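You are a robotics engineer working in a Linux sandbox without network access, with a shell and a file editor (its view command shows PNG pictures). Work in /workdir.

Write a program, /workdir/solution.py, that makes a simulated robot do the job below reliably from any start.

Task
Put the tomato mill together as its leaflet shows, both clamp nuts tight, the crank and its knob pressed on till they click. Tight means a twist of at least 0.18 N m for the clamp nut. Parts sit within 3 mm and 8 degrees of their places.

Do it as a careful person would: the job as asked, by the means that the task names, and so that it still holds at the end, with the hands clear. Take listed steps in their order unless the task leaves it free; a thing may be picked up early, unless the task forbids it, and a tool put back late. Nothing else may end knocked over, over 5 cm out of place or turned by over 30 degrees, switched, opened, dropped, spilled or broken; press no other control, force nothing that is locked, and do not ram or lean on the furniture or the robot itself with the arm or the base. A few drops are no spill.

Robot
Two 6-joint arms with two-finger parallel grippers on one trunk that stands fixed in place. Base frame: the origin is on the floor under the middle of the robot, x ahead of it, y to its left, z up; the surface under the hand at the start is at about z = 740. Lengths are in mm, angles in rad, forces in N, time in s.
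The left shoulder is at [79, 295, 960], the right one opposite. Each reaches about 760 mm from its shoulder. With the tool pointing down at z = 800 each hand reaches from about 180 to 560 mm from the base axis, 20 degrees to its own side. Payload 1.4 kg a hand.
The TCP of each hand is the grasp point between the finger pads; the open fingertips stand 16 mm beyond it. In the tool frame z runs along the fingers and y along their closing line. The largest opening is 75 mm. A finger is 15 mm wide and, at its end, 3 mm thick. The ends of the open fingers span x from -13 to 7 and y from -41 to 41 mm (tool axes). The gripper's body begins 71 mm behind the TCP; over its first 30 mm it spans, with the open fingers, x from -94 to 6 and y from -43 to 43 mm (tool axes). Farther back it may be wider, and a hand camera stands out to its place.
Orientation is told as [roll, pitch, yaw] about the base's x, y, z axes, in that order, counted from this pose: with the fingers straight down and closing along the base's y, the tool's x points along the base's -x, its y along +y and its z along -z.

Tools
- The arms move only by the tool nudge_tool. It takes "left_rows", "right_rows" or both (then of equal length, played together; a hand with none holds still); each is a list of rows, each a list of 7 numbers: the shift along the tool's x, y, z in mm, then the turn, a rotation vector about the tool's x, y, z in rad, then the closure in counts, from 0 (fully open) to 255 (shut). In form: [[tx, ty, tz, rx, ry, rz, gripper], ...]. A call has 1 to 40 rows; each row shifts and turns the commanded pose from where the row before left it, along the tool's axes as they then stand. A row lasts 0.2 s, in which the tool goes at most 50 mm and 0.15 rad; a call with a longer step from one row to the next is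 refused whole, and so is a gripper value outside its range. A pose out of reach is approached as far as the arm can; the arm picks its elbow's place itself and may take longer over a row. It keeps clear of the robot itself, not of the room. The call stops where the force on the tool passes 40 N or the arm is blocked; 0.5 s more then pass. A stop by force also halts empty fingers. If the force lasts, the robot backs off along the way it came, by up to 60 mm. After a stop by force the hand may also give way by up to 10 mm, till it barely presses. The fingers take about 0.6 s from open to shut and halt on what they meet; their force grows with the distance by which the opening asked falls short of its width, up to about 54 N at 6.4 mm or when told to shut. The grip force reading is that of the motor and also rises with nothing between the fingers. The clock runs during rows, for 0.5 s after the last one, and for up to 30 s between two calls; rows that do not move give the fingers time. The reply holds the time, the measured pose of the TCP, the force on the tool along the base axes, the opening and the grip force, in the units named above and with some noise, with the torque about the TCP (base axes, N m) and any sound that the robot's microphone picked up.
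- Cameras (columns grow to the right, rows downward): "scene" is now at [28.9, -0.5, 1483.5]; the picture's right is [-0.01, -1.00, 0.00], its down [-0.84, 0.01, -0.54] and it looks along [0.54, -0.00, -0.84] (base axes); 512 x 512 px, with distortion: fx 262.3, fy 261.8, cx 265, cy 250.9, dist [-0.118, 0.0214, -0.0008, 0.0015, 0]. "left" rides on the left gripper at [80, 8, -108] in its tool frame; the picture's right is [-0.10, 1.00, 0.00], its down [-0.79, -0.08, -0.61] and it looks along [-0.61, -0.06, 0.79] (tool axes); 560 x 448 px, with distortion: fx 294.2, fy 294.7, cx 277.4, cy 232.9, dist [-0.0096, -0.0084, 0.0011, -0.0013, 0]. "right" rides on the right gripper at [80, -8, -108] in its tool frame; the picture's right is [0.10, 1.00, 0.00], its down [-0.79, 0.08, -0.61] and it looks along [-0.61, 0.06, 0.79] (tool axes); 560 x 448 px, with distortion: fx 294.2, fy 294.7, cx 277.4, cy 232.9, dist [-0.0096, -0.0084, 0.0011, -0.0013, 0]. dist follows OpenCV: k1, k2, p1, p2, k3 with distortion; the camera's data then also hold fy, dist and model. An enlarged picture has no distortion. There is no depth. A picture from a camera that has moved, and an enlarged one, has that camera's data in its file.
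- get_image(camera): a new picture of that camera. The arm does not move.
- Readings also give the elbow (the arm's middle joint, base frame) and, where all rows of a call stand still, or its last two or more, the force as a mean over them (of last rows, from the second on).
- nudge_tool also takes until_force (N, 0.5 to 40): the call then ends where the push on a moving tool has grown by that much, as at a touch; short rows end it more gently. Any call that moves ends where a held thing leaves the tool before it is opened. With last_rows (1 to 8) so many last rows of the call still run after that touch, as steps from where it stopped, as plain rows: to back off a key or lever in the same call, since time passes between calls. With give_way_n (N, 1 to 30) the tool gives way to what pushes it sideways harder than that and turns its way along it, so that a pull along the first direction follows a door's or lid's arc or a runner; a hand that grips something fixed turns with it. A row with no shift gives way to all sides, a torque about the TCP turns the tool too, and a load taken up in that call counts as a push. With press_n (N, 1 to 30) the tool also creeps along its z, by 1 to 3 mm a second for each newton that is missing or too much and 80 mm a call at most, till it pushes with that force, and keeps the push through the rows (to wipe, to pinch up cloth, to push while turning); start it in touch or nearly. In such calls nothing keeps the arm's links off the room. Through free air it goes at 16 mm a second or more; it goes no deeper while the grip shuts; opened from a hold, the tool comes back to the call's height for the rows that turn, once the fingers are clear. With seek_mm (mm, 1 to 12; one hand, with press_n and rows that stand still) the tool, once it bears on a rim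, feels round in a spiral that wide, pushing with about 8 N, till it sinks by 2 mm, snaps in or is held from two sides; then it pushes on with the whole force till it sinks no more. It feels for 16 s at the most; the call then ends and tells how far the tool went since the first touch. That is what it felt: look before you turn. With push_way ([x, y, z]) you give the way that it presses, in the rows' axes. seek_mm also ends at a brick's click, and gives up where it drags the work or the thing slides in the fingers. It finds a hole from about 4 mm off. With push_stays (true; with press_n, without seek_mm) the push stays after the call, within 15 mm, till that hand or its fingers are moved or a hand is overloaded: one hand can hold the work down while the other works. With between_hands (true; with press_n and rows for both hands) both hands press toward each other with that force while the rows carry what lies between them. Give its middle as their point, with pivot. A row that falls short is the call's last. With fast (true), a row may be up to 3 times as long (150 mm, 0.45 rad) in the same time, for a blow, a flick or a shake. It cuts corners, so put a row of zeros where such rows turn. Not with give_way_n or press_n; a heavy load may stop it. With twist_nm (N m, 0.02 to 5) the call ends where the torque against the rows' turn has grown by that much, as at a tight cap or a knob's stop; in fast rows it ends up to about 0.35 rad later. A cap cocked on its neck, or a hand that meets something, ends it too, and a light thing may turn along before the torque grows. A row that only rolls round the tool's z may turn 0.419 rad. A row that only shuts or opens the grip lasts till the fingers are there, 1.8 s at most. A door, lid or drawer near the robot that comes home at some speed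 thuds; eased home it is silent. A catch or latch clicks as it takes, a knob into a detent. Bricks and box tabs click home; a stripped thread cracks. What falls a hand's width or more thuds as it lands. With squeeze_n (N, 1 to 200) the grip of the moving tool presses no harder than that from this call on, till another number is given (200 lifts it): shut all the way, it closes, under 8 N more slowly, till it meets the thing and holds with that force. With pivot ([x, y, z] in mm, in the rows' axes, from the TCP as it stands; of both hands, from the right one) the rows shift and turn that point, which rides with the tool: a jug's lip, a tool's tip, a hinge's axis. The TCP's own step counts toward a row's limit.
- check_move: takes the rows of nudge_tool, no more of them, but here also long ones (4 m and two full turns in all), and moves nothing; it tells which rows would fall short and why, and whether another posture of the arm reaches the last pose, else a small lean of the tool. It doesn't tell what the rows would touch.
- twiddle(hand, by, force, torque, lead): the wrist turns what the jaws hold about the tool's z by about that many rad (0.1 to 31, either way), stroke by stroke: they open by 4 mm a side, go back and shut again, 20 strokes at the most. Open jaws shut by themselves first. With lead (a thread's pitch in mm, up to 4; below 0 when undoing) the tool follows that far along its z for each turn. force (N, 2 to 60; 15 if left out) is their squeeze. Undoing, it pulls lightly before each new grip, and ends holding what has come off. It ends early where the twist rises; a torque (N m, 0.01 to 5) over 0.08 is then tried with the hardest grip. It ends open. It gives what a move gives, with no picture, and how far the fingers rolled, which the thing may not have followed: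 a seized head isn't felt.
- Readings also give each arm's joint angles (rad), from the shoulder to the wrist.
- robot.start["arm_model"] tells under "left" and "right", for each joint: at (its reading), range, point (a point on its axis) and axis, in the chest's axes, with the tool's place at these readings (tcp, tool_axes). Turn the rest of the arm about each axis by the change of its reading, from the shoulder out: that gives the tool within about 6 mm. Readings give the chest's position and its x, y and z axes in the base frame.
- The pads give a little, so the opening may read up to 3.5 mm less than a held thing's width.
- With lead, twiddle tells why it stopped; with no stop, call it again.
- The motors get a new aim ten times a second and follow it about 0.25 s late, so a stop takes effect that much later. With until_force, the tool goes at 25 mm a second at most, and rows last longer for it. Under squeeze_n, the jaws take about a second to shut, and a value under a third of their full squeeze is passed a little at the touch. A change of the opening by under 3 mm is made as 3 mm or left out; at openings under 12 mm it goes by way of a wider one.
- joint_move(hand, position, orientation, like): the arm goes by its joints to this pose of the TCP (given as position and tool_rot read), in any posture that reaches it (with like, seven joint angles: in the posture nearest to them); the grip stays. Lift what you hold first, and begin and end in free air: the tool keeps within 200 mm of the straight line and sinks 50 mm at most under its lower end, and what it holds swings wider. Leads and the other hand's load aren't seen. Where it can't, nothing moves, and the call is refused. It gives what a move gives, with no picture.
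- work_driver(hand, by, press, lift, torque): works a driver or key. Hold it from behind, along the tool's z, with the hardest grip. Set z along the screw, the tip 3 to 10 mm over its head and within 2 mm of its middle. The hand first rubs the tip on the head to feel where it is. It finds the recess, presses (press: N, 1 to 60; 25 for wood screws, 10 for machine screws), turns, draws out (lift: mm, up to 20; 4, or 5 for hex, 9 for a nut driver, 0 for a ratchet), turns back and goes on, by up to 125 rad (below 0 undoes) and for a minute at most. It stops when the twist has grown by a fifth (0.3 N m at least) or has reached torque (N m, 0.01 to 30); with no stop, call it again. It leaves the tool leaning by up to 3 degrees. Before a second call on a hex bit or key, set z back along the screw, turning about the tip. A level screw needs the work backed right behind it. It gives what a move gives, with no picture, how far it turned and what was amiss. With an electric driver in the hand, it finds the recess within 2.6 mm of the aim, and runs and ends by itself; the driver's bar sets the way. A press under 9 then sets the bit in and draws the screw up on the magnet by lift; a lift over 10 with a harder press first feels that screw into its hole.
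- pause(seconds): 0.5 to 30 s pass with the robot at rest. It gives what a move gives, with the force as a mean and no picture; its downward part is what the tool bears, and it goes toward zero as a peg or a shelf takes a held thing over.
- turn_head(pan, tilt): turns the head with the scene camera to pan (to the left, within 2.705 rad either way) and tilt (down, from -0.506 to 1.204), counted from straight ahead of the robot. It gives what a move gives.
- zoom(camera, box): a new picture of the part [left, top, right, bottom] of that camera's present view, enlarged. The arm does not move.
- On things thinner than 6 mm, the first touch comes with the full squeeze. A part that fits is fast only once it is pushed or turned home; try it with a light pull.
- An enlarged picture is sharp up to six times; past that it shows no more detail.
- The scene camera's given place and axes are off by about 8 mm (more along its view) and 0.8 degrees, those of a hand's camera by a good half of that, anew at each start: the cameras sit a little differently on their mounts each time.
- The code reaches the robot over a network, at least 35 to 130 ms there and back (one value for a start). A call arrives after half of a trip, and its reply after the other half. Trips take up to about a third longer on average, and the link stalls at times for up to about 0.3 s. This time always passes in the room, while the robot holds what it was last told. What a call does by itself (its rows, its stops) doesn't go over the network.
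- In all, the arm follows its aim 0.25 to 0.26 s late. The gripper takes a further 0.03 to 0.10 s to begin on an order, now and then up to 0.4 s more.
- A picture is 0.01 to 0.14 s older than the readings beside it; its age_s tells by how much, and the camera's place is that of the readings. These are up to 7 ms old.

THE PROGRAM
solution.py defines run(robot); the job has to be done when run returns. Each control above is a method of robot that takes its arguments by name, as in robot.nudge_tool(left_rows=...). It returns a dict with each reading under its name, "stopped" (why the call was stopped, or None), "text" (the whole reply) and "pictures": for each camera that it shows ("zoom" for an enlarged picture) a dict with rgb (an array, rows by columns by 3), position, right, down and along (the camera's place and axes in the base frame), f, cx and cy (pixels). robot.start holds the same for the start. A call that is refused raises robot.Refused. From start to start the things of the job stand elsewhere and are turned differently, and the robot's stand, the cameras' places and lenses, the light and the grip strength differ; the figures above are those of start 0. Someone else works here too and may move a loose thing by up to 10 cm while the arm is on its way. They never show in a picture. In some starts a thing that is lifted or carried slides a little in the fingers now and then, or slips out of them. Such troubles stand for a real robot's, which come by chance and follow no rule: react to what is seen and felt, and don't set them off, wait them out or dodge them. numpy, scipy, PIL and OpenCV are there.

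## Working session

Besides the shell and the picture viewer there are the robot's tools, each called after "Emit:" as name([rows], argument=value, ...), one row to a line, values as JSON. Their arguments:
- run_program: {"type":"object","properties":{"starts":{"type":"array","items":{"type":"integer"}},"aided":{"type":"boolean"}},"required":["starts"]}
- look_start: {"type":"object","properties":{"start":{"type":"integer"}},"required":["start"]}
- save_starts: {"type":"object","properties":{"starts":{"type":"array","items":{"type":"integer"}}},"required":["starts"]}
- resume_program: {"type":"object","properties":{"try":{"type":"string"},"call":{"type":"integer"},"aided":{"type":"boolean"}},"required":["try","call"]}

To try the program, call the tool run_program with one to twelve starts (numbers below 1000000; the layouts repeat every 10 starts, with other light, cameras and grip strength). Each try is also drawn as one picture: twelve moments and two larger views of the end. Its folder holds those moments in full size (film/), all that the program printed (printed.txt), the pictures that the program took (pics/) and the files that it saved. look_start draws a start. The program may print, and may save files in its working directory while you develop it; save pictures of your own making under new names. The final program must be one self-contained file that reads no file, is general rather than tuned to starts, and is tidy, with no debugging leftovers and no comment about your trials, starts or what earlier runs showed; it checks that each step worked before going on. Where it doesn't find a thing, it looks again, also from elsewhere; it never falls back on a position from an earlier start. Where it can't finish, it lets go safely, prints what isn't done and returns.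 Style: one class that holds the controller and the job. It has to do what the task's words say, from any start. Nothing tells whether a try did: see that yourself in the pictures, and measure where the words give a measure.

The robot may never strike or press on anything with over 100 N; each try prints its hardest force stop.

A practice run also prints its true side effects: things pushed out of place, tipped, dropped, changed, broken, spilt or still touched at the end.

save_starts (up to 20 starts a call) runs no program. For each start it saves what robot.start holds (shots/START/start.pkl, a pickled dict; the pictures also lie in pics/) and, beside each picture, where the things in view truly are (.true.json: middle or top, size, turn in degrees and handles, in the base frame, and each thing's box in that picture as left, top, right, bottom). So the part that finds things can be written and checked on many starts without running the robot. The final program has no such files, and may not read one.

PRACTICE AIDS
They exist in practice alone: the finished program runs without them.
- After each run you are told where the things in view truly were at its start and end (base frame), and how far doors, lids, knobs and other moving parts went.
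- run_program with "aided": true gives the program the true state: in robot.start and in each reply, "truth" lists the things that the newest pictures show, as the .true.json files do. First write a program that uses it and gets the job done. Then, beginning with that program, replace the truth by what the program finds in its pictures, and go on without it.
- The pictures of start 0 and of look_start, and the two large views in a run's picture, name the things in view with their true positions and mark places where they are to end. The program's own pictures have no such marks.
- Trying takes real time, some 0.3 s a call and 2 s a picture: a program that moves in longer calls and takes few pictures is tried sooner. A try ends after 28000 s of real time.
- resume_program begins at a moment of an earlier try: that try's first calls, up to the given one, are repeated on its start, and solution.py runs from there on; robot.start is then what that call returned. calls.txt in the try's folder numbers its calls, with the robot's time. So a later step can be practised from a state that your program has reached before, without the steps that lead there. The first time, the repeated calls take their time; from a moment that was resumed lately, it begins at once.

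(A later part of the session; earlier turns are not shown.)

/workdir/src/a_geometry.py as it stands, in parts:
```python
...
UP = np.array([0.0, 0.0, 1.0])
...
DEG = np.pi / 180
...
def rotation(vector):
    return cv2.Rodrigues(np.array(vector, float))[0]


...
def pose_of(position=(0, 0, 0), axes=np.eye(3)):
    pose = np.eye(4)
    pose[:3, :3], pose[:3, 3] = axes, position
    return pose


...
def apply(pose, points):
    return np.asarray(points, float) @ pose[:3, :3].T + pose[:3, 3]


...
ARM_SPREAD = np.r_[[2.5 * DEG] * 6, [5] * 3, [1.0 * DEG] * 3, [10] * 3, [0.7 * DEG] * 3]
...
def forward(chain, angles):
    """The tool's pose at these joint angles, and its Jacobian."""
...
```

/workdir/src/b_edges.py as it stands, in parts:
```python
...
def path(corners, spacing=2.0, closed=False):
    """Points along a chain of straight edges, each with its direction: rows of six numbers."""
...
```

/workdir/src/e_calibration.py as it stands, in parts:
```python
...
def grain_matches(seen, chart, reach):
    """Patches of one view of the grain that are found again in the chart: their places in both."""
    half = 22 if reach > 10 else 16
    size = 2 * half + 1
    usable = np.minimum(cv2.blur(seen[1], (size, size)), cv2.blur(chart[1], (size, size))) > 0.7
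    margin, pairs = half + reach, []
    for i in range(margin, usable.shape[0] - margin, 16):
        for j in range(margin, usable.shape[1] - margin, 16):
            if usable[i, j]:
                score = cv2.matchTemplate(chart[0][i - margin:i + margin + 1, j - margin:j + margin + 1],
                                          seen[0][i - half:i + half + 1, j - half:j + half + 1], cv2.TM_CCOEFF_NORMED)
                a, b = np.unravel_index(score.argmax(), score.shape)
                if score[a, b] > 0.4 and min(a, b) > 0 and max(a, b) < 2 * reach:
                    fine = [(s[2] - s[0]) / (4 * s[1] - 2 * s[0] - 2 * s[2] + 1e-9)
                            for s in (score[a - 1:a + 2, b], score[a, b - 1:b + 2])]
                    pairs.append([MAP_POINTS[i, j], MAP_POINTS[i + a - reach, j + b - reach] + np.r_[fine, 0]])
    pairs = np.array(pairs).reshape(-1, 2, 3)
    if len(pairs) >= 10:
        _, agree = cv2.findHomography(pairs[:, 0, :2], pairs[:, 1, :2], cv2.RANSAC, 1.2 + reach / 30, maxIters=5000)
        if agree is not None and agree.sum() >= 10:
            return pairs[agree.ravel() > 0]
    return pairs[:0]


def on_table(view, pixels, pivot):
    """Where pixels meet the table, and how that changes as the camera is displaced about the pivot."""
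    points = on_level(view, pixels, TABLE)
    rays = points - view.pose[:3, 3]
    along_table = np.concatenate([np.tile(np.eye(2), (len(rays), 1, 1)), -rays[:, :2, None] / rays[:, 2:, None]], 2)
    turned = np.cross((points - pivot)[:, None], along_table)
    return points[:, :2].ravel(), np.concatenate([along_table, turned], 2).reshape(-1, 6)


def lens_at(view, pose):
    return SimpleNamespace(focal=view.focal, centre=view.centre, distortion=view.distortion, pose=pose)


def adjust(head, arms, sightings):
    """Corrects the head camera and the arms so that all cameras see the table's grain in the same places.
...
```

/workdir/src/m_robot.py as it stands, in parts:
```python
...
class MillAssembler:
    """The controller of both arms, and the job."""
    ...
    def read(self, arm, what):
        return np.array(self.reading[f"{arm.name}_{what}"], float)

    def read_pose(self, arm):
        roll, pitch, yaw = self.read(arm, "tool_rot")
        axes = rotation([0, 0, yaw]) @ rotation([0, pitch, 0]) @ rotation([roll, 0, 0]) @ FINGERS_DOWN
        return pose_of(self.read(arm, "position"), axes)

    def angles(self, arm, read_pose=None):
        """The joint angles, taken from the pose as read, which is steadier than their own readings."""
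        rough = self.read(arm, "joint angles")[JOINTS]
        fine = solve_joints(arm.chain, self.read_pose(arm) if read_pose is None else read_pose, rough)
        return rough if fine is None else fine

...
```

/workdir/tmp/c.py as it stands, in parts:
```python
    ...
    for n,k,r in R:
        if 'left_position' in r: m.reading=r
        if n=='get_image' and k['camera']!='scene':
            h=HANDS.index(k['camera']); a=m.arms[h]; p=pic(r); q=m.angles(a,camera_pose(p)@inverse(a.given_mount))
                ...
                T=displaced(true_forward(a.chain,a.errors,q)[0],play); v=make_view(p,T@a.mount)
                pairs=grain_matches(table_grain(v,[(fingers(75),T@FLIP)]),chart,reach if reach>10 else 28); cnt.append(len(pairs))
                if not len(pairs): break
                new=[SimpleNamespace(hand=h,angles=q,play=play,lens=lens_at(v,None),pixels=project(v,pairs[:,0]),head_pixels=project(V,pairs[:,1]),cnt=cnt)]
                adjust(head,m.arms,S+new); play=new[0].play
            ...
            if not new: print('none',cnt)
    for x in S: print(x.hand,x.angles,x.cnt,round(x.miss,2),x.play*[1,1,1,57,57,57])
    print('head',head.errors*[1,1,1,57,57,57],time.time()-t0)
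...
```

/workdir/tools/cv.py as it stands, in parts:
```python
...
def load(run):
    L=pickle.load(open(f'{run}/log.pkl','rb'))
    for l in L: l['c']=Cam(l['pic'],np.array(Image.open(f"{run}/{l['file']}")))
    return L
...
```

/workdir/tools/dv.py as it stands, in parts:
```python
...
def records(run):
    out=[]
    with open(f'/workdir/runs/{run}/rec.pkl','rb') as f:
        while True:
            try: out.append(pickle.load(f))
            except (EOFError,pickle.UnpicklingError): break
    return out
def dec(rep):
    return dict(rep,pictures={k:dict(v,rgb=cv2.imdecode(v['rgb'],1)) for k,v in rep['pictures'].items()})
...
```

```bash
cd /workdir && python3 - <<'E'
s=open('tmp/c.py').read()
s=s.replace("    S=[]\n","    S=[]; prev={}; dq={}\n")
s=s.replace("        if 'left_position' in r: m.reading=r\n","""        if n=='nudge_tool':
            for a in m.arms:
                q0=m.angles(a,a.aim)
                for row in k.get(a.name+'_rows',[]): a.aim=a.aim@pose_of(row[:3],rotation(row[3:6]))
                if a.name+'_rows' in k: dq[a.name]=m.angles(a,a.aim)-q0
        if 'left_position' in r: m.reading=r
""")
s=s.replace("cnt=cnt)","cnt=cnt,dq=dq[a.name],lag=m.angles(a,a.aim)-q,tau=forward(a.chain,q)[1].T@np.r_[m.read(a,'ft_force'),1000*m.read(a,'moment')]/1000)")
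s=s[:s.index("    for x in S: print")]+"""    print('head',head.errors*[1,1,1,57,57,57],'play rms',np.std([x.play for x in S],0)*[1,1,1,57,57,57],[x.cnt[-1] for x in S])
    for a in m.arms: print(a.errors*np.where(ARM_SPREAD<1,57.3,1))
    head.chart_lens=lens_at(V,V.pose); pickle.dump((head,m.arms,S),open(f'tmp/cal{s}.pkl','wb'))
"""
open('tmp/c2.py','w').write(s)
E
export OMP_NUM_THREADS=1 OPENBLAS_NUM_THREADS=1; python3 tmp/c2.py 20 21 22 23 > tmp/o1 & python3 tmp/c2.py 24 25 27 29 > tmp/o2; wait; cat tmp/o1 tmp/o2
```

```text
20 left [-3.69 -2.28 -3.29 -0.07  0.62 -0.08] 0.89
20 right [-3.5   1.77  5.89  0.05  0.04 -0.56] 0.89
head [ 3.07  2.44  3.81 -0.3   0.13  0.16] play rms [0.24 0.35 0.28 0.07 0.08 0.16] [183, 163, 233, 219, 271, 57, 55, 36, 41, 169, 180, 241, 223, 317, 322, 308, 165, 63, 51, 52, 213, 210]
[ 0.01  1.   -0.77 -0.33 -0.02 -1.81  1.09  0.51 -7.8  -0.1  -0.31  0.16  2.78 -1.5  -9.64  0.08 -0.97  0.06]
[-0.07  0.8  -1.1  -2.62 -1.67 -2.43  0.53 -0.69 -5.21  0.02 -0.28 -0.37 -5.84 -0.94 -6.64  0.04 -0.55 -0.02]
21 left [-6.01  1.45  1.28 -0.19  0.37  0.38] 0.91
21 right [-0.23  0.58  2.78 -0.28 -0.27 -0.06] 0.91
none [0]
head [-0.91 -5.46  0.45  0.3   0.46 -0.35] play rms [0.3  0.43 0.3  0.11 0.1  0.18] [167, 104, 167, 162, 293, 108, 73, 45, 42, 125, 126, 217, 191, 302, 304, 227, 108, 22, 11, 147, 155]
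[  0.55   0.71  -1.78  -0.24  -1.75  -0.78   1.29  -0.44  -7.12   0.    -0.23  -0.01  -6.01   3.39 -12.54   0.21  -0.57   0.03]
[ -0.66   0.84  -1.38   4.38  -0.07  -0.91  -0.02  -0.59  -6.5    0.13  -0.36  -0.08   6.91   2.07 -15.34   0.47  -0.79  -0.01]
22 left [-3.9   3.14  0.01  0.31  0.31  0.31] 0.88
22 right [-2.    2.64 -0.92 -0.28 -0.04  0.13] 0.85
none [0]
none [0]
head [ 2.64 -0.64 -1.78  0.67 -0.16 -0.02] play rms [0.35 0.53 0.28 0.12 0.09 0.12] [249, 240, 255, 258, 360, 207, 101, 85, 80, 181, 193, 180, 201, 304, 264, 227, 103, 20, 111, 98]
[ -0.26   1.06  -1.13   2.55  -1.52  -1.06   0.09  -0.44  -6.98  -0.12  -0.28   0.04   1.12   2.26 -12.64  -0.23  -0.89   0.11]
[  0.4    0.64  -1.05   0.59  -0.26   1.19  -0.06   0.27  -7.15  -0.32  -0.51   0.27  -3.77  -1.62 -12.7   -0.09  -0.89   0.03]
23 left [-0.26  0.25  2.12  0.08  0.45 -0.02] 0.91
23 right [ 3.01 -2.36 -1.02 -0.51  0.21  0.19] 0.91
head [  4.29  -0.92 -11.57  -0.28  -0.3   -0.44] play rms [0.58 0.46 0.52 0.1  0.14 0.19] [256, 175, 253, 245, 363, 103, 73, 43, 46, 215, 203, 162, 164, 268, 279, 238, 127, 88, 73, 64, 91, 83]
[  0.58   0.68  -0.49  -3.3   -1.6    1.56   1.73   0.34  -5.51  -0.21  -0.13  -0.46 -12.98   4.59  -4.09   0.31  -0.85  -0.02]
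[ -0.58   1.17  -2.01   5.4   -1.41  -0.31   2.15  -0.05  -8.46   0.01  -0.42   0.09   8.69  -3.67 -16.33   0.2   -0.68  -0.26]
24 left [-4.53 -5.88  3.06  0.01  0.44 -0.03] 0.91
24 right [-5.96 -0.9   4.31  0.07 -0.38 -0.52] 0.87
head [ 6.75 -2.66 20.84 -0.39  0.29  0.16] play rms [0.18 0.36 0.22 0.08 0.07 0.13] [212, 106, 178, 173, 243, 79, 57, 55, 62, 96, 97, 254, 177, 253, 247, 200, 55, 16, 15, 15, 199, 201]
[  0.24   1.08  -1.04  -1.11   0.1    1.9    0.54   0.22  -6.99  -0.07  -0.07  -0.45   0.05   2.51 -11.83  -0.25  -1.19   0.08]
[-0.65  0.46 -1.42 -2.42 -2.07  0.56  1.65  0.34 -3.9   0.13 -0.3   0.09 -6.8   0.15 -9.85 -0.01 -0.61 -0.05]
25 left [ 0.94 -6.15  4.07  0.06 -0.1  -0.01] 0.92
25 right [-0.59  3.6  -0.41 -0.19 -0.36 -0.39] 0.89
head [ 1.51 -1.79  5.22  0.57  0.37 -0.28] play rms [0.34 0.51 0.2  0.07 0.07 0.14] [163, 86, 138, 131, 294, 61, 54, 49, 48, 156, 141, 190, 195, 266, 265, 262, 145, 54, 28, 28, 142, 140]
[ 1.    0.58 -1.31 -1.57 -0.16 -2.    1.14  0.71 -7.21  0.07 -0.16  0.2  -9.13  0.12 -9.85 -0.05 -0.56  0.01]
[ -1.43   1.11  -0.92   4.05  -2.59  -4.61   1.2   -0.14  -6.27   0.05  -0.33  -0.49   7.61   1.68 -12.75   0.02  -1.14  -0.2 ]
27 left [-5.62 -0.88  6.57  0.18  0.42 -0.15] 0.91
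27 right [ 3.28  1.38  5.63  0.39  0.37 -0.01] 0.92
head [-2.63  0.46  0.55  0.28 -0.82  1.02] play rms [0.35 0.35 0.19 0.08 0.08 0.15] [253, 221, 289, 292, 268, 71, 41, 35, 34, 158, 162, 222, 166, 256, 249, 234, 107, 43, 41, 39, 185, 189]
[  0.28   1.35  -0.7    4.96   1.76   4.51  -0.06   0.32  -8.7   -0.23  -0.42  -0.84  14.64   2.04 -14.84  -0.54  -1.25   0.03]
[  0.11   1.06  -0.7   -2.72  -0.98   1.71   1.64   1.17  -5.7    0.17  -0.29   0.41 -12.01  -2.51  -6.52   0.01  -1.19  -0.06]
29 left [-5.58 -3.42 -0.34 -0.03 -0.01 -0.1 ] 0.85
29 right [-1.34  3.28 -2.93 -0.03  0.21 -0.1 ] 0.88
head [ -6.16  -5.04 -14.11  -0.24   0.32  -0.19] play rms [0.3  0.4  0.25 0.1  0.09 0.1 ] [179, 108, 155, 140, 239, 85, 47, 42, 25, 99, 108, 207, 139, 252, 249, 227, 75, 33, 43, 44, 129, 125]
[ 0.22  1.39 -0.52  0.5  -0.22 -0.27  0.51 -0.51 -5.83 -0.31 -0.25 -0.05 -3.38  4.58 -5.61 -0.32 -1.    0.07]
[-0.45  1.75 -0.19  3.28 -1.77  0.66  0.56  1.08 -7.18  0.25 -0.18  0.17  9.54  0.46 -8.1   0.72 -1.23 -0.14]
```

```bash
cd /workdir && cat > tmp/c3.py <<'E'
import sys; sys.path.insert(0,'tools')
import dv
from dv import *
base=dv.true_forward; SP=ARM_SPREAD.copy()
def pts(chain,angles):
    turn, shift = np.eye(3), np.zeros(3); axes, points = np.empty((6, 3)), np.empty((6, 3))
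    for k in range(6):
        axes[k], points[k] = turn @ chain.axes[k], turn @ chain.points[k] + shift
        turn = turn @ rotation(chain.axes[k] * (angles[k] - chain.angles[k])); shift = points[k] - turn @ chain.points[k]
    return axes,points,pose_of(shift, turn) @ chain.tool
def grav(chain,q):
    ax,P,T=pts(chain,q); M=[(1,1.3,(P[1]+P[2])/2),(2,1.0,(P[2]+P[3])/2),(3,.5,(P[3]+P[4])/2),(4,.4,P[5]),(5,.9,apply(T,[-30,0,-90]))]
    return np.array([sum(ax[k]@np.cross(c-P[k],-UP*m*9.81e-3) for j,m,c in M if j>=k) for k in range(6)])
def tf(chain,e,a):
    q,F=a; T,J=base(chain,e[:18],q+F@e[18:]); return T,np.hstack([J,J[:,:6]@F])
dv.true_forward=tf
for mode in sys.argv[1:]:
  E=[];PL=[];C=0
  for s in (20,21,22,23,24,25,27,29):
    head,arms,S=pickle.load(open(f'tmp/cal{s}.pkl','rb'))
    for x in S:
        F=[np.zeros((6,0))];sp=[]
        if 's' in mode: F+=[np.diag(grav(arms[x.hand].chain,x.angles))[:,1:4]]; sp+=[.3*DEG,.5*DEG,1*DEG]
        if 'd' in mode: F+=[np.diag(np.tanh(x.dq/.02))[:,[0,3,4,5]]]; sp+=[.3*DEG]*4
        if 'l' in mode: F+=[np.diag(np.tanh(x.lag/.001))[:,[0,3,4,5]]]; sp+=[.3*DEG]*4
        if 'D' in mode: F+=[np.diag(np.tanh(x.dq/.02))]; sp+=[.3*DEG]*6
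        if 't' in mode: F+=[np.diag(np.tanh(x.tau/[.2,.2,.2,.05,.05,.05]))[:,[0,3,4,5]]]; sp+=[.3*DEG]*4
        x.angles=(x.angles,np.hstack(F))
    dv.ARM_SPREAD=np.r_[SP,sp]
    for a in arms: a.errors=np.r_[a.errors,np.zeros(len(sp))]
    adjust(head,arms,S); E+=[a.errors*np.where(dv.ARM_SPREAD<1,57.3,1) for a in arms]; PL+=[x.play for x in S]
  print(mode,'play',np.std(PL,0)*[1,1,1,57,57,57],'\n mean',np.mean(E,0),'\n std',np.std(E,0))
E
python3 tmp/c3.py n s sd sl st sD
```

```text
n play [0.35 0.43 0.3  0.09 0.09 0.15] 
 mean [ -0.04   0.98  -1.03   0.71  -0.89  -0.13   0.87   0.13  -6.66  -0.03  -0.28  -0.08  -0.54   0.85 -10.58   0.04  -0.9   -0.02] 
 std [0.59 0.33 0.46 2.89 1.07 2.07 0.69 0.56 1.19 0.17 0.11 0.33 8.02 2.38 3.53 0.3  0.25 0.1 ]
s play [0.31 0.37 0.27 0.07 0.08 0.14] 
 mean [ -0.08  -0.63  -0.68   1.5   -0.93  -0.09   0.27   0.14  -3.22  -0.04  -0.27  -0.08  -0.47   0.85 -13.98   0.05  -0.81  -0.02   0.07  -0.07   0.41] 
 std [0.62 0.41 0.57 2.86 1.08 2.08 0.73 0.56 2.01 0.14 0.12 0.32 7.92 1.95 3.44 0.24 0.27 0.06 0.02 0.08 0.22]
sd play [0.27 0.28 0.27 0.05 0.07 0.07] 
 mean [ -0.27  -0.52  -0.84   1.29  -0.83  -0.2    0.13   0.12  -2.82  -0.04  -0.26  -0.07  -0.39   0.83 -11.59   0.04  -0.81  -0.02   0.06  -0.01   0.3   -0.11  -0.04  -0.04  -0.07] 
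 std [0.63 0.41 0.48 2.85 1.08 2.09 0.69 0.56 1.92 0.14 0.13 0.31 7.88 2.08 3.51 0.23 0.25 0.05 0.02 0.08 0.22 0.04 0.02 0.03 0.04]
sl play [0.28 0.28 0.27 0.05 0.07 0.08] 
 mean [ -0.19  -0.7   -0.8    1.46  -0.88  -0.14   0.2    0.15  -2.91  -0.05  -0.26  -0.08  -0.33   0.83 -13.     0.04  -0.8   -0.02   0.07  -0.03   0.35  -0.09  -0.04  -0.04  -0.08] 
 std [0.64 0.47 0.62 2.93 1.08 2.09 0.84 0.59 1.97 0.15 0.14 0.33 7.66 2.13 4.14 0.27 0.26 0.05 0.02 0.09 0.24 0.06 0.04 0.04 0.06]
st play [0.31 0.34 0.27 0.07 0.08 0.13] 
 mean [ -0.09  -0.76  -0.84   1.59  -0.89  -0.08   0.29   0.14  -3.15  -0.02  -0.24  -0.07  -0.5    0.86 -14.4    0.08  -0.74  -0.02   0.07  -0.05   0.39   0.04  -0.02  -0.03   0.03] 
 std [0.61 0.43 0.6  2.84 1.08 2.08 0.69 0.56 1.97 0.17 0.14 0.32 8.05 2.01 3.14 0.26 0.26 0.06 0.02 0.09 0.23 0.06 0.04 0.06 0.08]
sD play [0.27 0.28 0.26 0.05 0.06 0.07] 
 mean [ -0.27  -0.6   -0.89   1.35  -0.81  -0.2    0.13   0.15  -2.83  -0.05  -0.25  -0.07  -0.38   0.82 -11.86   0.03  -0.8   -0.02   0.07  -0.01   0.3   -0.11  -0.01   0.01  -0.04  -0.04  -0.07] 
 std [0.63 0.37 0.54 2.86 1.09 2.09 0.69 0.57 1.89 0.15 0.13 0.31 7.86 2.1  3.64 0.24 0.24 0.05 0.02 0.08 0.22 0.04 0.03 0.02 0.02 0.03 0.04]
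```

```bash
cd /workdir && python3 - <<'E'
s=open('src/e_calibration.py').read()
a=s.index("    if len(pairs) >= 10:"); b=s.index("def on_table")
s=s[:a]+'''    if len(pairs) >= 12:
        warp, agree = cv2.findHomography(pairs[:, 0, :2], pairs[:, 1, :2], cv2.RANSAC, 1.5, maxIters=5000)
        if warp is not None and agree.sum() >= 12:
            pairs = pairs[agree.ravel() > 0][::int(agree.sum() / 50) + 1]
            pairs[:, 1, :2] = cv2.perspectiveTransform(pairs[None, :, 0, :2], warp)[0]
            return pairs
    return pairs[:0]


'''+s[b:]
s=s.replace("    half = 22 if reach > 10 else 16\n","    half = 20\n")
open('src/e_calibration.py','w').write(s)
s=open('tmp/c2.py').read().replace("reach if reach>10 else 28","reach")
open('tmp/c2.py','w').write(s)
E
export OMP_NUM_THREADS=1 OPENBLAS_NUM_THREADS=1; python3 tmp/c2.py 20 21 22 23 > tmp/o1 & python3 tmp/c2.py 24 25 27 29 > tmp/o2; wait; cat tmp/o1 tmp/o2 | grep -E "head|none" | cut -c1-200; python3 tmp/c3.py n s d sd
```

```text
head [ 3.19  2.43  5.96 -0.29  0.18  0.23] play rms [0.23 0.33 0.23 0.07 0.05 0.14] [39, 43, 44, 44, 47, 28, 29, 41, 41, 42, 45, 50, 48, 46, 48, 45, 48, 16, 16, 13, 43, 44]
none [0]
none [0]
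head [-1.43 -4.94  4.84  0.26  0.55 -0.35] play rms [0.31 0.35 0.26 0.1  0.09 0.15] [0, 0, 0, 0, 37, 0, 16, 37, 41, 38, 44, 26, 42, 28, 43, 0, 0, 0, 0, 0]
none [0]
none [0]
head [ 1.75 -0.29  2.58  0.65 -0.16  0.03] play rms [0.25 0.44 0.2  0.07 0.07 0.11] [0, 0, 0, 0, 0, 0, 0, 0, 0, 0, 0, 0, 0, 0, 0, 0, 0, 0, 0, 0]
head [ 4.07 -1.72 -9.76 -0.19 -0.27 -0.44] play rms [0.51 0.43 0.56 0.08 0.13 0.18] [0, 0, 16, 0, 0, 0, 0, 0, 0, 0, 0, 15, 0, 0, 0, 27, 0, 0, 0, 0, 34, 33]
none [0]
none [0]
head [ 6.95 -3.21 23.57 -0.3   0.4   0.22] play rms [0.22 0.31 0.15 0.08 0.04 0.1 ] [46, 0, 17, 0, 49, 0, 0, 0, 0, 41, 25, 0, 0, 0, 0, 0, 0, 0, 0, 0]
head [ 0.64 -2.4   8.4   0.64  0.36 -0.34] play rms [0.27 0.49 0.22 0.07 0.06 0.13] [0, 0, 0, 0, 27, 0, 0, 0, 0, 0, 0, 0, 29, 47, 46, 44, 49, 26, 34, 32, 41, 41]
head [-3.33  1.35  2.91  0.2  -0.83  0.97] play rms [0.31 0.34 0.2  0.06 0.07 0.12] [0, 0, 49, 22, 38, 0, 0, 0, 0, 13, 21, 0, 0, 0, 0, 0, 0, 0, 0, 0, 0, 0]
head [ -7.33  -4.34 -10.41  -0.32   0.31  -0.31] play rms [0.27 0.36 0.21 0.1  0.08 0.1 ] [0, 0, 0, 0, 0, 0, 0, 0, 0, 0, 0, 0, 0, 0, 0, 0, 0, 0, 0, 0, 0, 0]
n play [0.31 0.39 0.28 0.08 0.08 0.13] 
 mean [-0.06  0.95 -0.77  0.35 -0.87 -0.1   1.36  0.19 -6.46 -0.   -0.3  -0.08 -0.28  0.82 -7.15  0.02 -0.76 -0.03] 
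 std [0.63 0.37 0.49 2.96 1.12 2.07 0.67 0.61 1.2  0.15 0.14 0.34 8.03 2.78 3.99 0.24 0.23 0.07]
s play [0.29 0.37 0.27 0.07 0.07 0.13] 
 mean [-0.1  -0.24 -0.29  0.83 -0.9  -0.07  0.98  0.19 -2.39 -0.01 -0.29 -0.08 -0.38  0.83 -7.94  0.   -0.71 -0.03  0.05 -0.07  0.44] 
 std [0.65 0.63 0.72 2.92 1.11 2.09 0.78 0.64 2.19 0.15 0.17 0.33 7.84 1.82 3.03 0.26 0.25 0.04 0.02 0.13 0.27]
d play [0.26 0.26 0.29 0.06 0.08 0.06] 
 mean [-0.35  1.07 -0.63  0.12 -0.75 -0.26  1.14  0.23 -5.34 -0.01 -0.27 -0.08 -0.27  0.83 -3.86  0.01 -0.75 -0.03 -0.14 -0.06 -0.03 -0.04] 
 std [0.67 0.35 0.48 2.94 1.12 2.1  0.62 0.58 1.15 0.15 0.12 0.33 7.78 2.42 3.93 0.3  0.23 0.05 0.05 0.03 0.04 0.04]
sd play [0.26 0.24 0.26 0.05 0.06 0.06] 
 mean [-0.32 -0.07 -0.53  0.51 -0.8  -0.22  0.65  0.2  -2.   -0.01 -0.25 -0.07 -0.3   0.79 -4.95 -0.   -0.72 -0.03  0.05  0.01  0.3  -0.13 -0.04 -0.04 -0.05] 
 std [0.66 0.68 0.58 2.86 1.11 2.11 0.71 0.57 2.09 0.15 0.15 0.33 7.7  1.74 3.12 0.25 0.24 0.05 0.02 0.11 0.27 0.05 0.02 0.04 0.04]
```

```bash
cd /workdir && cat > tmp/m.py <<'E'
import sys; sys.path.insert(0,'tools')
from dv import *
np.set_printoptions(precision=1)
for s in map(int,sys.argv[1:]):
    R=records(f'009_start{s}'); m=MillAssembler(SimpleNamespace(start=dec(R[0][2]))); a=m.arms[1]; qa=q=m.angles(a); P=m.read_pose(a)
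    for n,k,r in R[1:]:
        if 'left_position' in r: m.reading=r
        if 'right_rows' in k:
            A=a.aim
            for row in k['right_rows']: a.aim=a.aim@pose_of(row[:3],rotation(row[3:6]))
            qa2=m.angles(a,a.aim); q2=m.angles(a); P2=m.read_pose(a)
            f=lambda v:' '.join('%5.1f'%x for x in np.clip(v,-99,99))
            print('%2d'%len(k['right_rows']),'daim',f((qa2-qa)*1e3),'|dq',f((q2-q)*1e3),'|lag',f((qa2-q2)*1e3),'|err',f((P2-a.aim)[:3,3]))
            qa,q,P=qa2,q2,P2
E
python3 tmp/m.py 20 23
```

```text
 8 daim -99.0 -99.0  59.8  99.0   4.9 -99.0 |dq -99.0 -99.0  64.0  99.0   6.1 -99.0 |lag -12.0  -2.5  -4.2  13.8  -1.2  -6.4 |err   3.8   0.9  -2.0
 8 daim  99.0  99.0  67.6 -99.0  -0.0  40.1 |dq  99.0  99.0  66.2 -99.0  -1.3  33.3 |lag  -2.5   6.5  -2.7  -1.8   0.2   0.4 |err  -1.2   0.4   1.2
13 daim  99.0  19.0 -35.8 -22.7 -77.8 -99.0 |dq  99.0  19.1 -29.6 -26.9 -71.8 -99.0 |lag   1.8   6.4  -8.9   2.4  -5.9  -6.5 |err  -0.8  -2.4  -0.1
10 daim -13.3  99.0 -99.0  99.0  77.8  99.0 |dq  -9.6  99.0 -99.0  99.0  67.8  99.0 |lag  -1.8   8.5 -10.2   3.4   4.1   7.1 |err  -1.7   0.1   0.9
12 daim -25.2 -99.0  99.0 -99.0  78.9  99.0 |dq -23.3 -99.0  99.0 -90.1  82.8  99.0 |lag  -3.7  -9.3   9.5  -7.3   0.2   7.3 |err  -0.7   1.1  -1.0
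11 daim -99.0 -99.0  99.0 -99.0 -99.0 -99.0 |dq -99.0 -99.0  99.0 -99.0 -95.9 -99.0 |lag  -5.2 -10.4  11.1 -12.4  -8.2  -3.7 |err  -0.3   0.9  -1.4
 5 daim -99.0  99.0 -99.0  99.0  41.0  74.8 |dq -99.0  99.0 -99.0  99.0  28.1  64.2 |lag  -5.0  11.5 -21.3  10.9   4.7   6.9 |err  -2.8   2.3  -0.7
 2 daim -15.8  99.0 -99.0  99.0  -6.8 -14.4 |dq -17.8  99.0 -99.0  99.0  -1.0  -5.1 |lag  -3.1  20.2 -24.3   9.0  -1.0  -2.4 |err  -2.5   1.0   3.1
 8 daim  99.0 -99.0  99.0  42.8  24.5 -99.0 |dq  99.0 -99.0  99.0  48.2  17.9 -99.0 |lag   8.2  -9.8   9.6   3.6   5.6   1.7 |err   3.4   0.3  -0.9
 5 daim  69.7  99.0 -99.0  99.0 -33.3  99.0 |dq  70.1  99.0 -99.0  99.0 -26.7  99.0 |lag   7.8   5.0  -5.7   0.6  -1.0   7.2 |err   1.0  -3.6   0.7
 1 daim   0.6   1.9  -3.8   1.9   0.0   0.6 |dq   3.1   3.8 -12.0   5.3   2.1   2.1 |lag   5.2   3.1   2.6  -2.7  -3.1   5.6 |err   1.5  -2.4   1.8
 1 daim   2.7  -5.0   7.4  -2.3   0.0   2.7 |dq   4.8  -2.5   3.8  -3.3   1.1   2.8 |lag   3.1   0.6   6.1  -1.7  -4.1   5.5 |err   2.0  -1.3   1.6
 1 daim   0.2   1.7  -4.0   2.3   0.0   0.2 |dq  -0.2  -0.3   0.9  -0.6  -0.0  -0.2 |lag   3.5   2.6   1.2   1.1  -4.1   5.9 |err   1.8  -1.7   1.2
 1 daim  -4.7   7.2 -17.8  10.7  -0.0  -4.7 |dq  -2.2   6.0 -16.4  12.5  -0.0  -0.2 |lag   1.0   3.7  -0.2  -0.7  -4.1   1.4 |err   0.5  -1.0   1.4
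 1 daim   1.4  -7.5  22.3 -14.8   0.0   1.4 |dq   0.9  -3.1   8.4  -7.3   0.1   0.9 |lag   1.5  -0.7  13.6  -8.1  -4.1   1.9 |err   1.8  -0.5   2.9
 3 daim   0.0   0.0   0.0   0.0   0.0   0.0 |dq   0.0  -0.0   0.4  -0.4   0.0  -0.0 |lag   1.5  -0.6  13.2  -7.7  -4.1   1.9 |err   1.8  -0.5   2.8
 1 daim  -0.9   4.5  -7.3   2.8  -0.0  -0.9 |dq  -1.0  -0.2   0.7  -0.5  -0.0  -1.0 |lag   1.6   4.0   5.2  -4.3  -4.1   2.0 |err   1.0  -1.0   2.8
 1 daim   1.5 -10.7  16.7  -6.0   0.0   1.5 |dq   0.9  -1.7  21.3  -9.6  -0.2   0.9 |lag   2.2  -5.0   0.6  -0.8  -3.9   2.6 |err   0.7  -1.5  -1.7
 1 daim  10.3  17.9 -46.0  28.1   0.0  10.3 |dq   7.8   3.7 -35.4  23.7  -0.8   8.8 |lag   4.7   9.2  -9.9   3.6  -3.1   4.1 |err   0.4  -2.8   1.3
 1 daim -11.4 -18.2  46.8 -28.7   0.0 -11.4 |dq  -5.3  -5.6  36.7 -23.0  -0.2  -6.3 |lag  -1.5  -3.3   0.3  -2.0  -2.9  -1.1 |err  -0.5  -0.2  -1.1
 1 daim   1.1   7.1 -13.1   6.0  -0.0   1.1 |dq   0.7   0.4  -1.4   1.0  -0.0   0.7 |lag  -1.0   3.4 -11.4   2.9  -2.9  -0.6 |err  -1.6  -1.0  -1.2
 3 daim   0.0   0.0   0.0   0.0   0.0   0.0 |dq  -0.1   0.4  -1.1   0.7   0.0  -0.1 |lag  -0.9   3.0 -10.3   2.2  -2.9  -0.5 |err  -1.5  -1.0  -1.1
 1 daim -10.1  13.7 -19.3   5.5  -0.0 -10.1 |dq  -8.2   6.0 -19.4   3.4   0.3  -6.2 |lag  -2.9  10.7 -10.2   4.4  -3.1  -4.5 |err  -1.2   0.2   1.8
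 1 daim   4.6  31.8 -67.7  35.9   0.0   4.6 |dq   2.0  30.9 -61.8  33.9   0.9   0.0 |lag  -0.3  11.6 -16.1   6.4  -4.0   0.2 |err  -1.2  -1.4   0.8
 1 daim   3.3 -47.6  91.0 -43.4   0.0   3.3 |dq   2.1 -29.1  75.6 -37.4  -1.2   1.1 |lag   1.0  -6.9  -0.7   0.5  -2.8   2.4 |err   0.3  -1.0  -2.8
 1 daim  -1.2   0.5   2.3  -2.7  -0.0  -1.2 |dq  -0.7  -2.0   8.1  -4.1  -0.0  -0.7 |lag   0.4  -4.4  -6.5   1.9  -2.8   1.8 |err  -0.7  -1.3  -3.1
13 daim -99.0 -99.0  99.0  52.7   0.0 -99.0 |dq -99.0 -99.0  99.0  44.1   1.4 -99.0 |lag  -3.9  -4.3   1.4  10.5  -4.2  -5.3 |err   2.7  -1.4  -1.1
12 daim -99.0 -99.0  99.0 -99.0  -1.3 -99.0 |dq -99.0 -99.0  99.0 -99.0   1.8 -99.0 |lag  -6.5  -6.4   7.1  -9.5  -3.1  -2.9 |err   0.4   1.2   0.5
 8 daim  99.0  99.0  67.6 -99.0  -0.0  39.8 |dq  99.0  99.0  73.7 -99.0  -6.2  33.6 |lag   8.3   8.0   1.0  -7.3   3.2   3.2 |err  -0.8  -2.2   2.6
13 daim  99.0  19.3 -36.2 -22.6 -77.8 -99.0 |dq  99.0  25.0 -30.9 -29.4 -73.4 -99.0 |lag   5.0   2.3  -4.3  -0.6  -1.2  -3.2 |err  -0.2  -2.3  -0.3
10 daim -13.1  99.0 -99.0  99.0  77.8  99.0 |dq  -4.3  99.0 -99.0  99.0  76.1  99.0 |lag  -3.8  17.4 -23.5  13.1   0.5   2.0 |err  -2.4   0.1   1.0
12 daim -25.0 -99.0  99.0 -99.0  78.9  99.0 |dq -23.2 -99.0  99.0 -85.8  75.3  99.0 |lag  -5.6  -7.9   1.5  -1.9   4.1   2.4 |err  -2.0   2.0  -2.4
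11 daim -99.0 -99.0  99.0 -99.0 -99.0 -99.0 |dq -99.0 -99.0  99.0 -99.0 -98.5 -99.0 |lag  -2.8  -6.6   7.6 -16.8  -1.8  -7.4 |err  -2.1   0.2  -1.6
 5 daim -99.0  99.0 -99.0  99.0  41.1  74.9 |dq -99.0  99.0 -99.0  99.0  36.7  65.7 |lag  -4.6   4.4   5.5  -4.8   2.5   1.8 |err  -0.3   2.5   3.4
 2 daim -15.8  99.0 -99.0  99.0  -6.8 -14.4 |dq -17.1  99.0 -99.0  99.0  -3.0 -14.5 |lag  -3.4   6.5 -13.6   5.1  -1.2   2.0 |err  -1.6   1.1  -0.6
 8 daim  99.0 -99.0  99.0  43.0  24.6 -99.0 |dq  99.0 -99.0  99.0  54.4  21.1 -99.0 |lag   3.3   2.1   1.4  -6.3   2.2  -1.4 |err  -0.8  -0.9   1.1
 5 daim  69.8  99.0 -99.0  99.0 -33.3  99.0 |dq  67.2  99.0 -99.0  99.0 -31.1  99.0 |lag   6.0   6.2  -0.2  -4.0  -0.0   6.4 |err   0.7  -2.7   2.5
 1 daim   0.6   1.9  -3.8   1.9   0.0   0.6 |dq   2.3   2.6  -3.5   1.0   2.0   1.3 |lag   4.3   5.5  -0.4  -3.1  -2.0   5.7 |err   0.6  -2.3   2.1
 1 daim   2.7  -5.0   7.4  -2.3   0.0   2.7 |dq   2.2   1.4  -3.5   2.1   0.0   3.2 |lag   4.8  -0.9  10.4  -7.6  -2.1   5.2 |err   1.8  -1.8   2.2
 1 daim   0.2   1.7  -4.0   2.3   0.0   0.2 |dq   1.4  -1.1   2.7  -1.6   0.0   1.4 |lag   3.7   1.9   3.7  -3.7  -2.1   4.1 |err   1.1  -1.7   1.7
 1 daim  -4.7   7.2 -17.8  10.7  -0.0  -4.7 |dq  -2.5  -0.1  -4.2   4.3  -0.0  -0.5 |lag   1.5   9.2  -9.9   2.6  -2.1  -0.1 |err  -0.7  -1.5   1.3
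 1 daim   1.4  -7.5  22.3 -14.7  -0.0   1.4 |dq   0.6   3.6   6.9  -4.5  -0.2   0.6 |lag   2.4  -2.0   5.5  -7.6  -1.9   0.8 |err   0.2  -1.4   0.7
 3 daim   0.0   0.0   0.0   0.0   0.0   0.0 |dq  -0.1  -0.7   1.2  -0.5   0.0  -0.1 |lag   2.5  -1.3   4.3  -7.1  -1.9   0.8 |err   0.1  -1.5   0.7
 1 daim  -0.9   4.5  -7.3   2.8   0.0  -0.9 |dq  -0.6   0.4   0.3   0.3  -0.0  -0.6 |lag   2.1   2.8  -3.3  -4.6  -1.9   0.5 |err  -0.9  -1.9   0.6
 1 daim   1.5 -10.7  16.7  -6.0   0.0   1.5 |dq   1.7   0.4  10.4  -4.8  -0.1  -0.3 |lag   1.9  -8.2   3.1  -5.9  -1.7   2.3 |err  -0.2  -1.5  -2.2
 1 daim  10.3  17.9 -46.0  28.1   0.0  10.3 |dq   7.5   1.8 -43.5  25.7  -0.6   8.5 |lag   4.7   7.9   0.6  -3.5  -1.2   4.1 |err   0.8  -2.2   3.3
 1 daim -11.4 -18.1  46.8 -28.7  -0.0 -11.4 |dq  -5.5  -1.0  37.6 -19.6   0.5  -4.5 |lag  -1.2  -9.3   9.8 -12.6  -1.7  -2.8 |err  -1.0  -0.3  -0.9
 1 daim   1.1   7.1 -13.1   6.0   0.0   1.1 |dq   0.7  -0.5  -5.5  -0.9   0.2  -0.3 |lag  -0.8  -1.7   2.3  -5.6  -1.9  -1.4 |err  -0.8  -0.4   0.1
 3 daim   0.0   0.0   0.0   0.0   0.0   0.0 |dq   0.1   0.7  -1.6   0.9  -0.0   0.1 |lag  -0.8  -2.4   3.9  -6.5  -1.9  -1.4 |err  -0.7  -0.3   0.2
 1 daim -10.1  13.7 -19.2   5.5   0.0 -10.1 |dq  -8.9   7.8 -16.9   4.0   0.1  -9.9 |lag  -2.1   3.5   1.5  -5.0  -2.0  -1.7 |err  -0.9   0.1   1.9
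 1 daim   4.6  31.8 -67.7  35.9  -0.0   4.6 |dq   2.5  26.6 -57.1  23.5   0.1   1.5 |lag   0.1   8.7  -9.1   7.4  -2.1   1.5 |err   0.2  -0.4   1.1
 1 daim   3.3 -47.6  90.9 -43.4   0.0   3.3 |dq   3.2 -28.4  75.5 -28.0  -0.4   3.2 |lag   0.2 -10.5   6.4  -8.0  -1.7   1.6 |err  -0.4  -0.8  -2.3
 1 daim  -1.2   0.5   2.3  -2.7  -0.0  -1.2 |dq  -0.6  -5.0  10.1  -7.1   0.1  -0.6 |lag  -0.4  -5.0  -1.5  -3.6  -1.8   1.0 |err  -1.1  -0.9  -2.0
13 daim -99.0 -99.0  99.0  52.8  -0.0 -99.0 |dq -99.0 -99.0  99.0  52.7   0.5 -99.0 |lag  -2.3  -3.6   5.5  -3.6  -2.2   1.3 |err   0.5  -0.2   0.5
```

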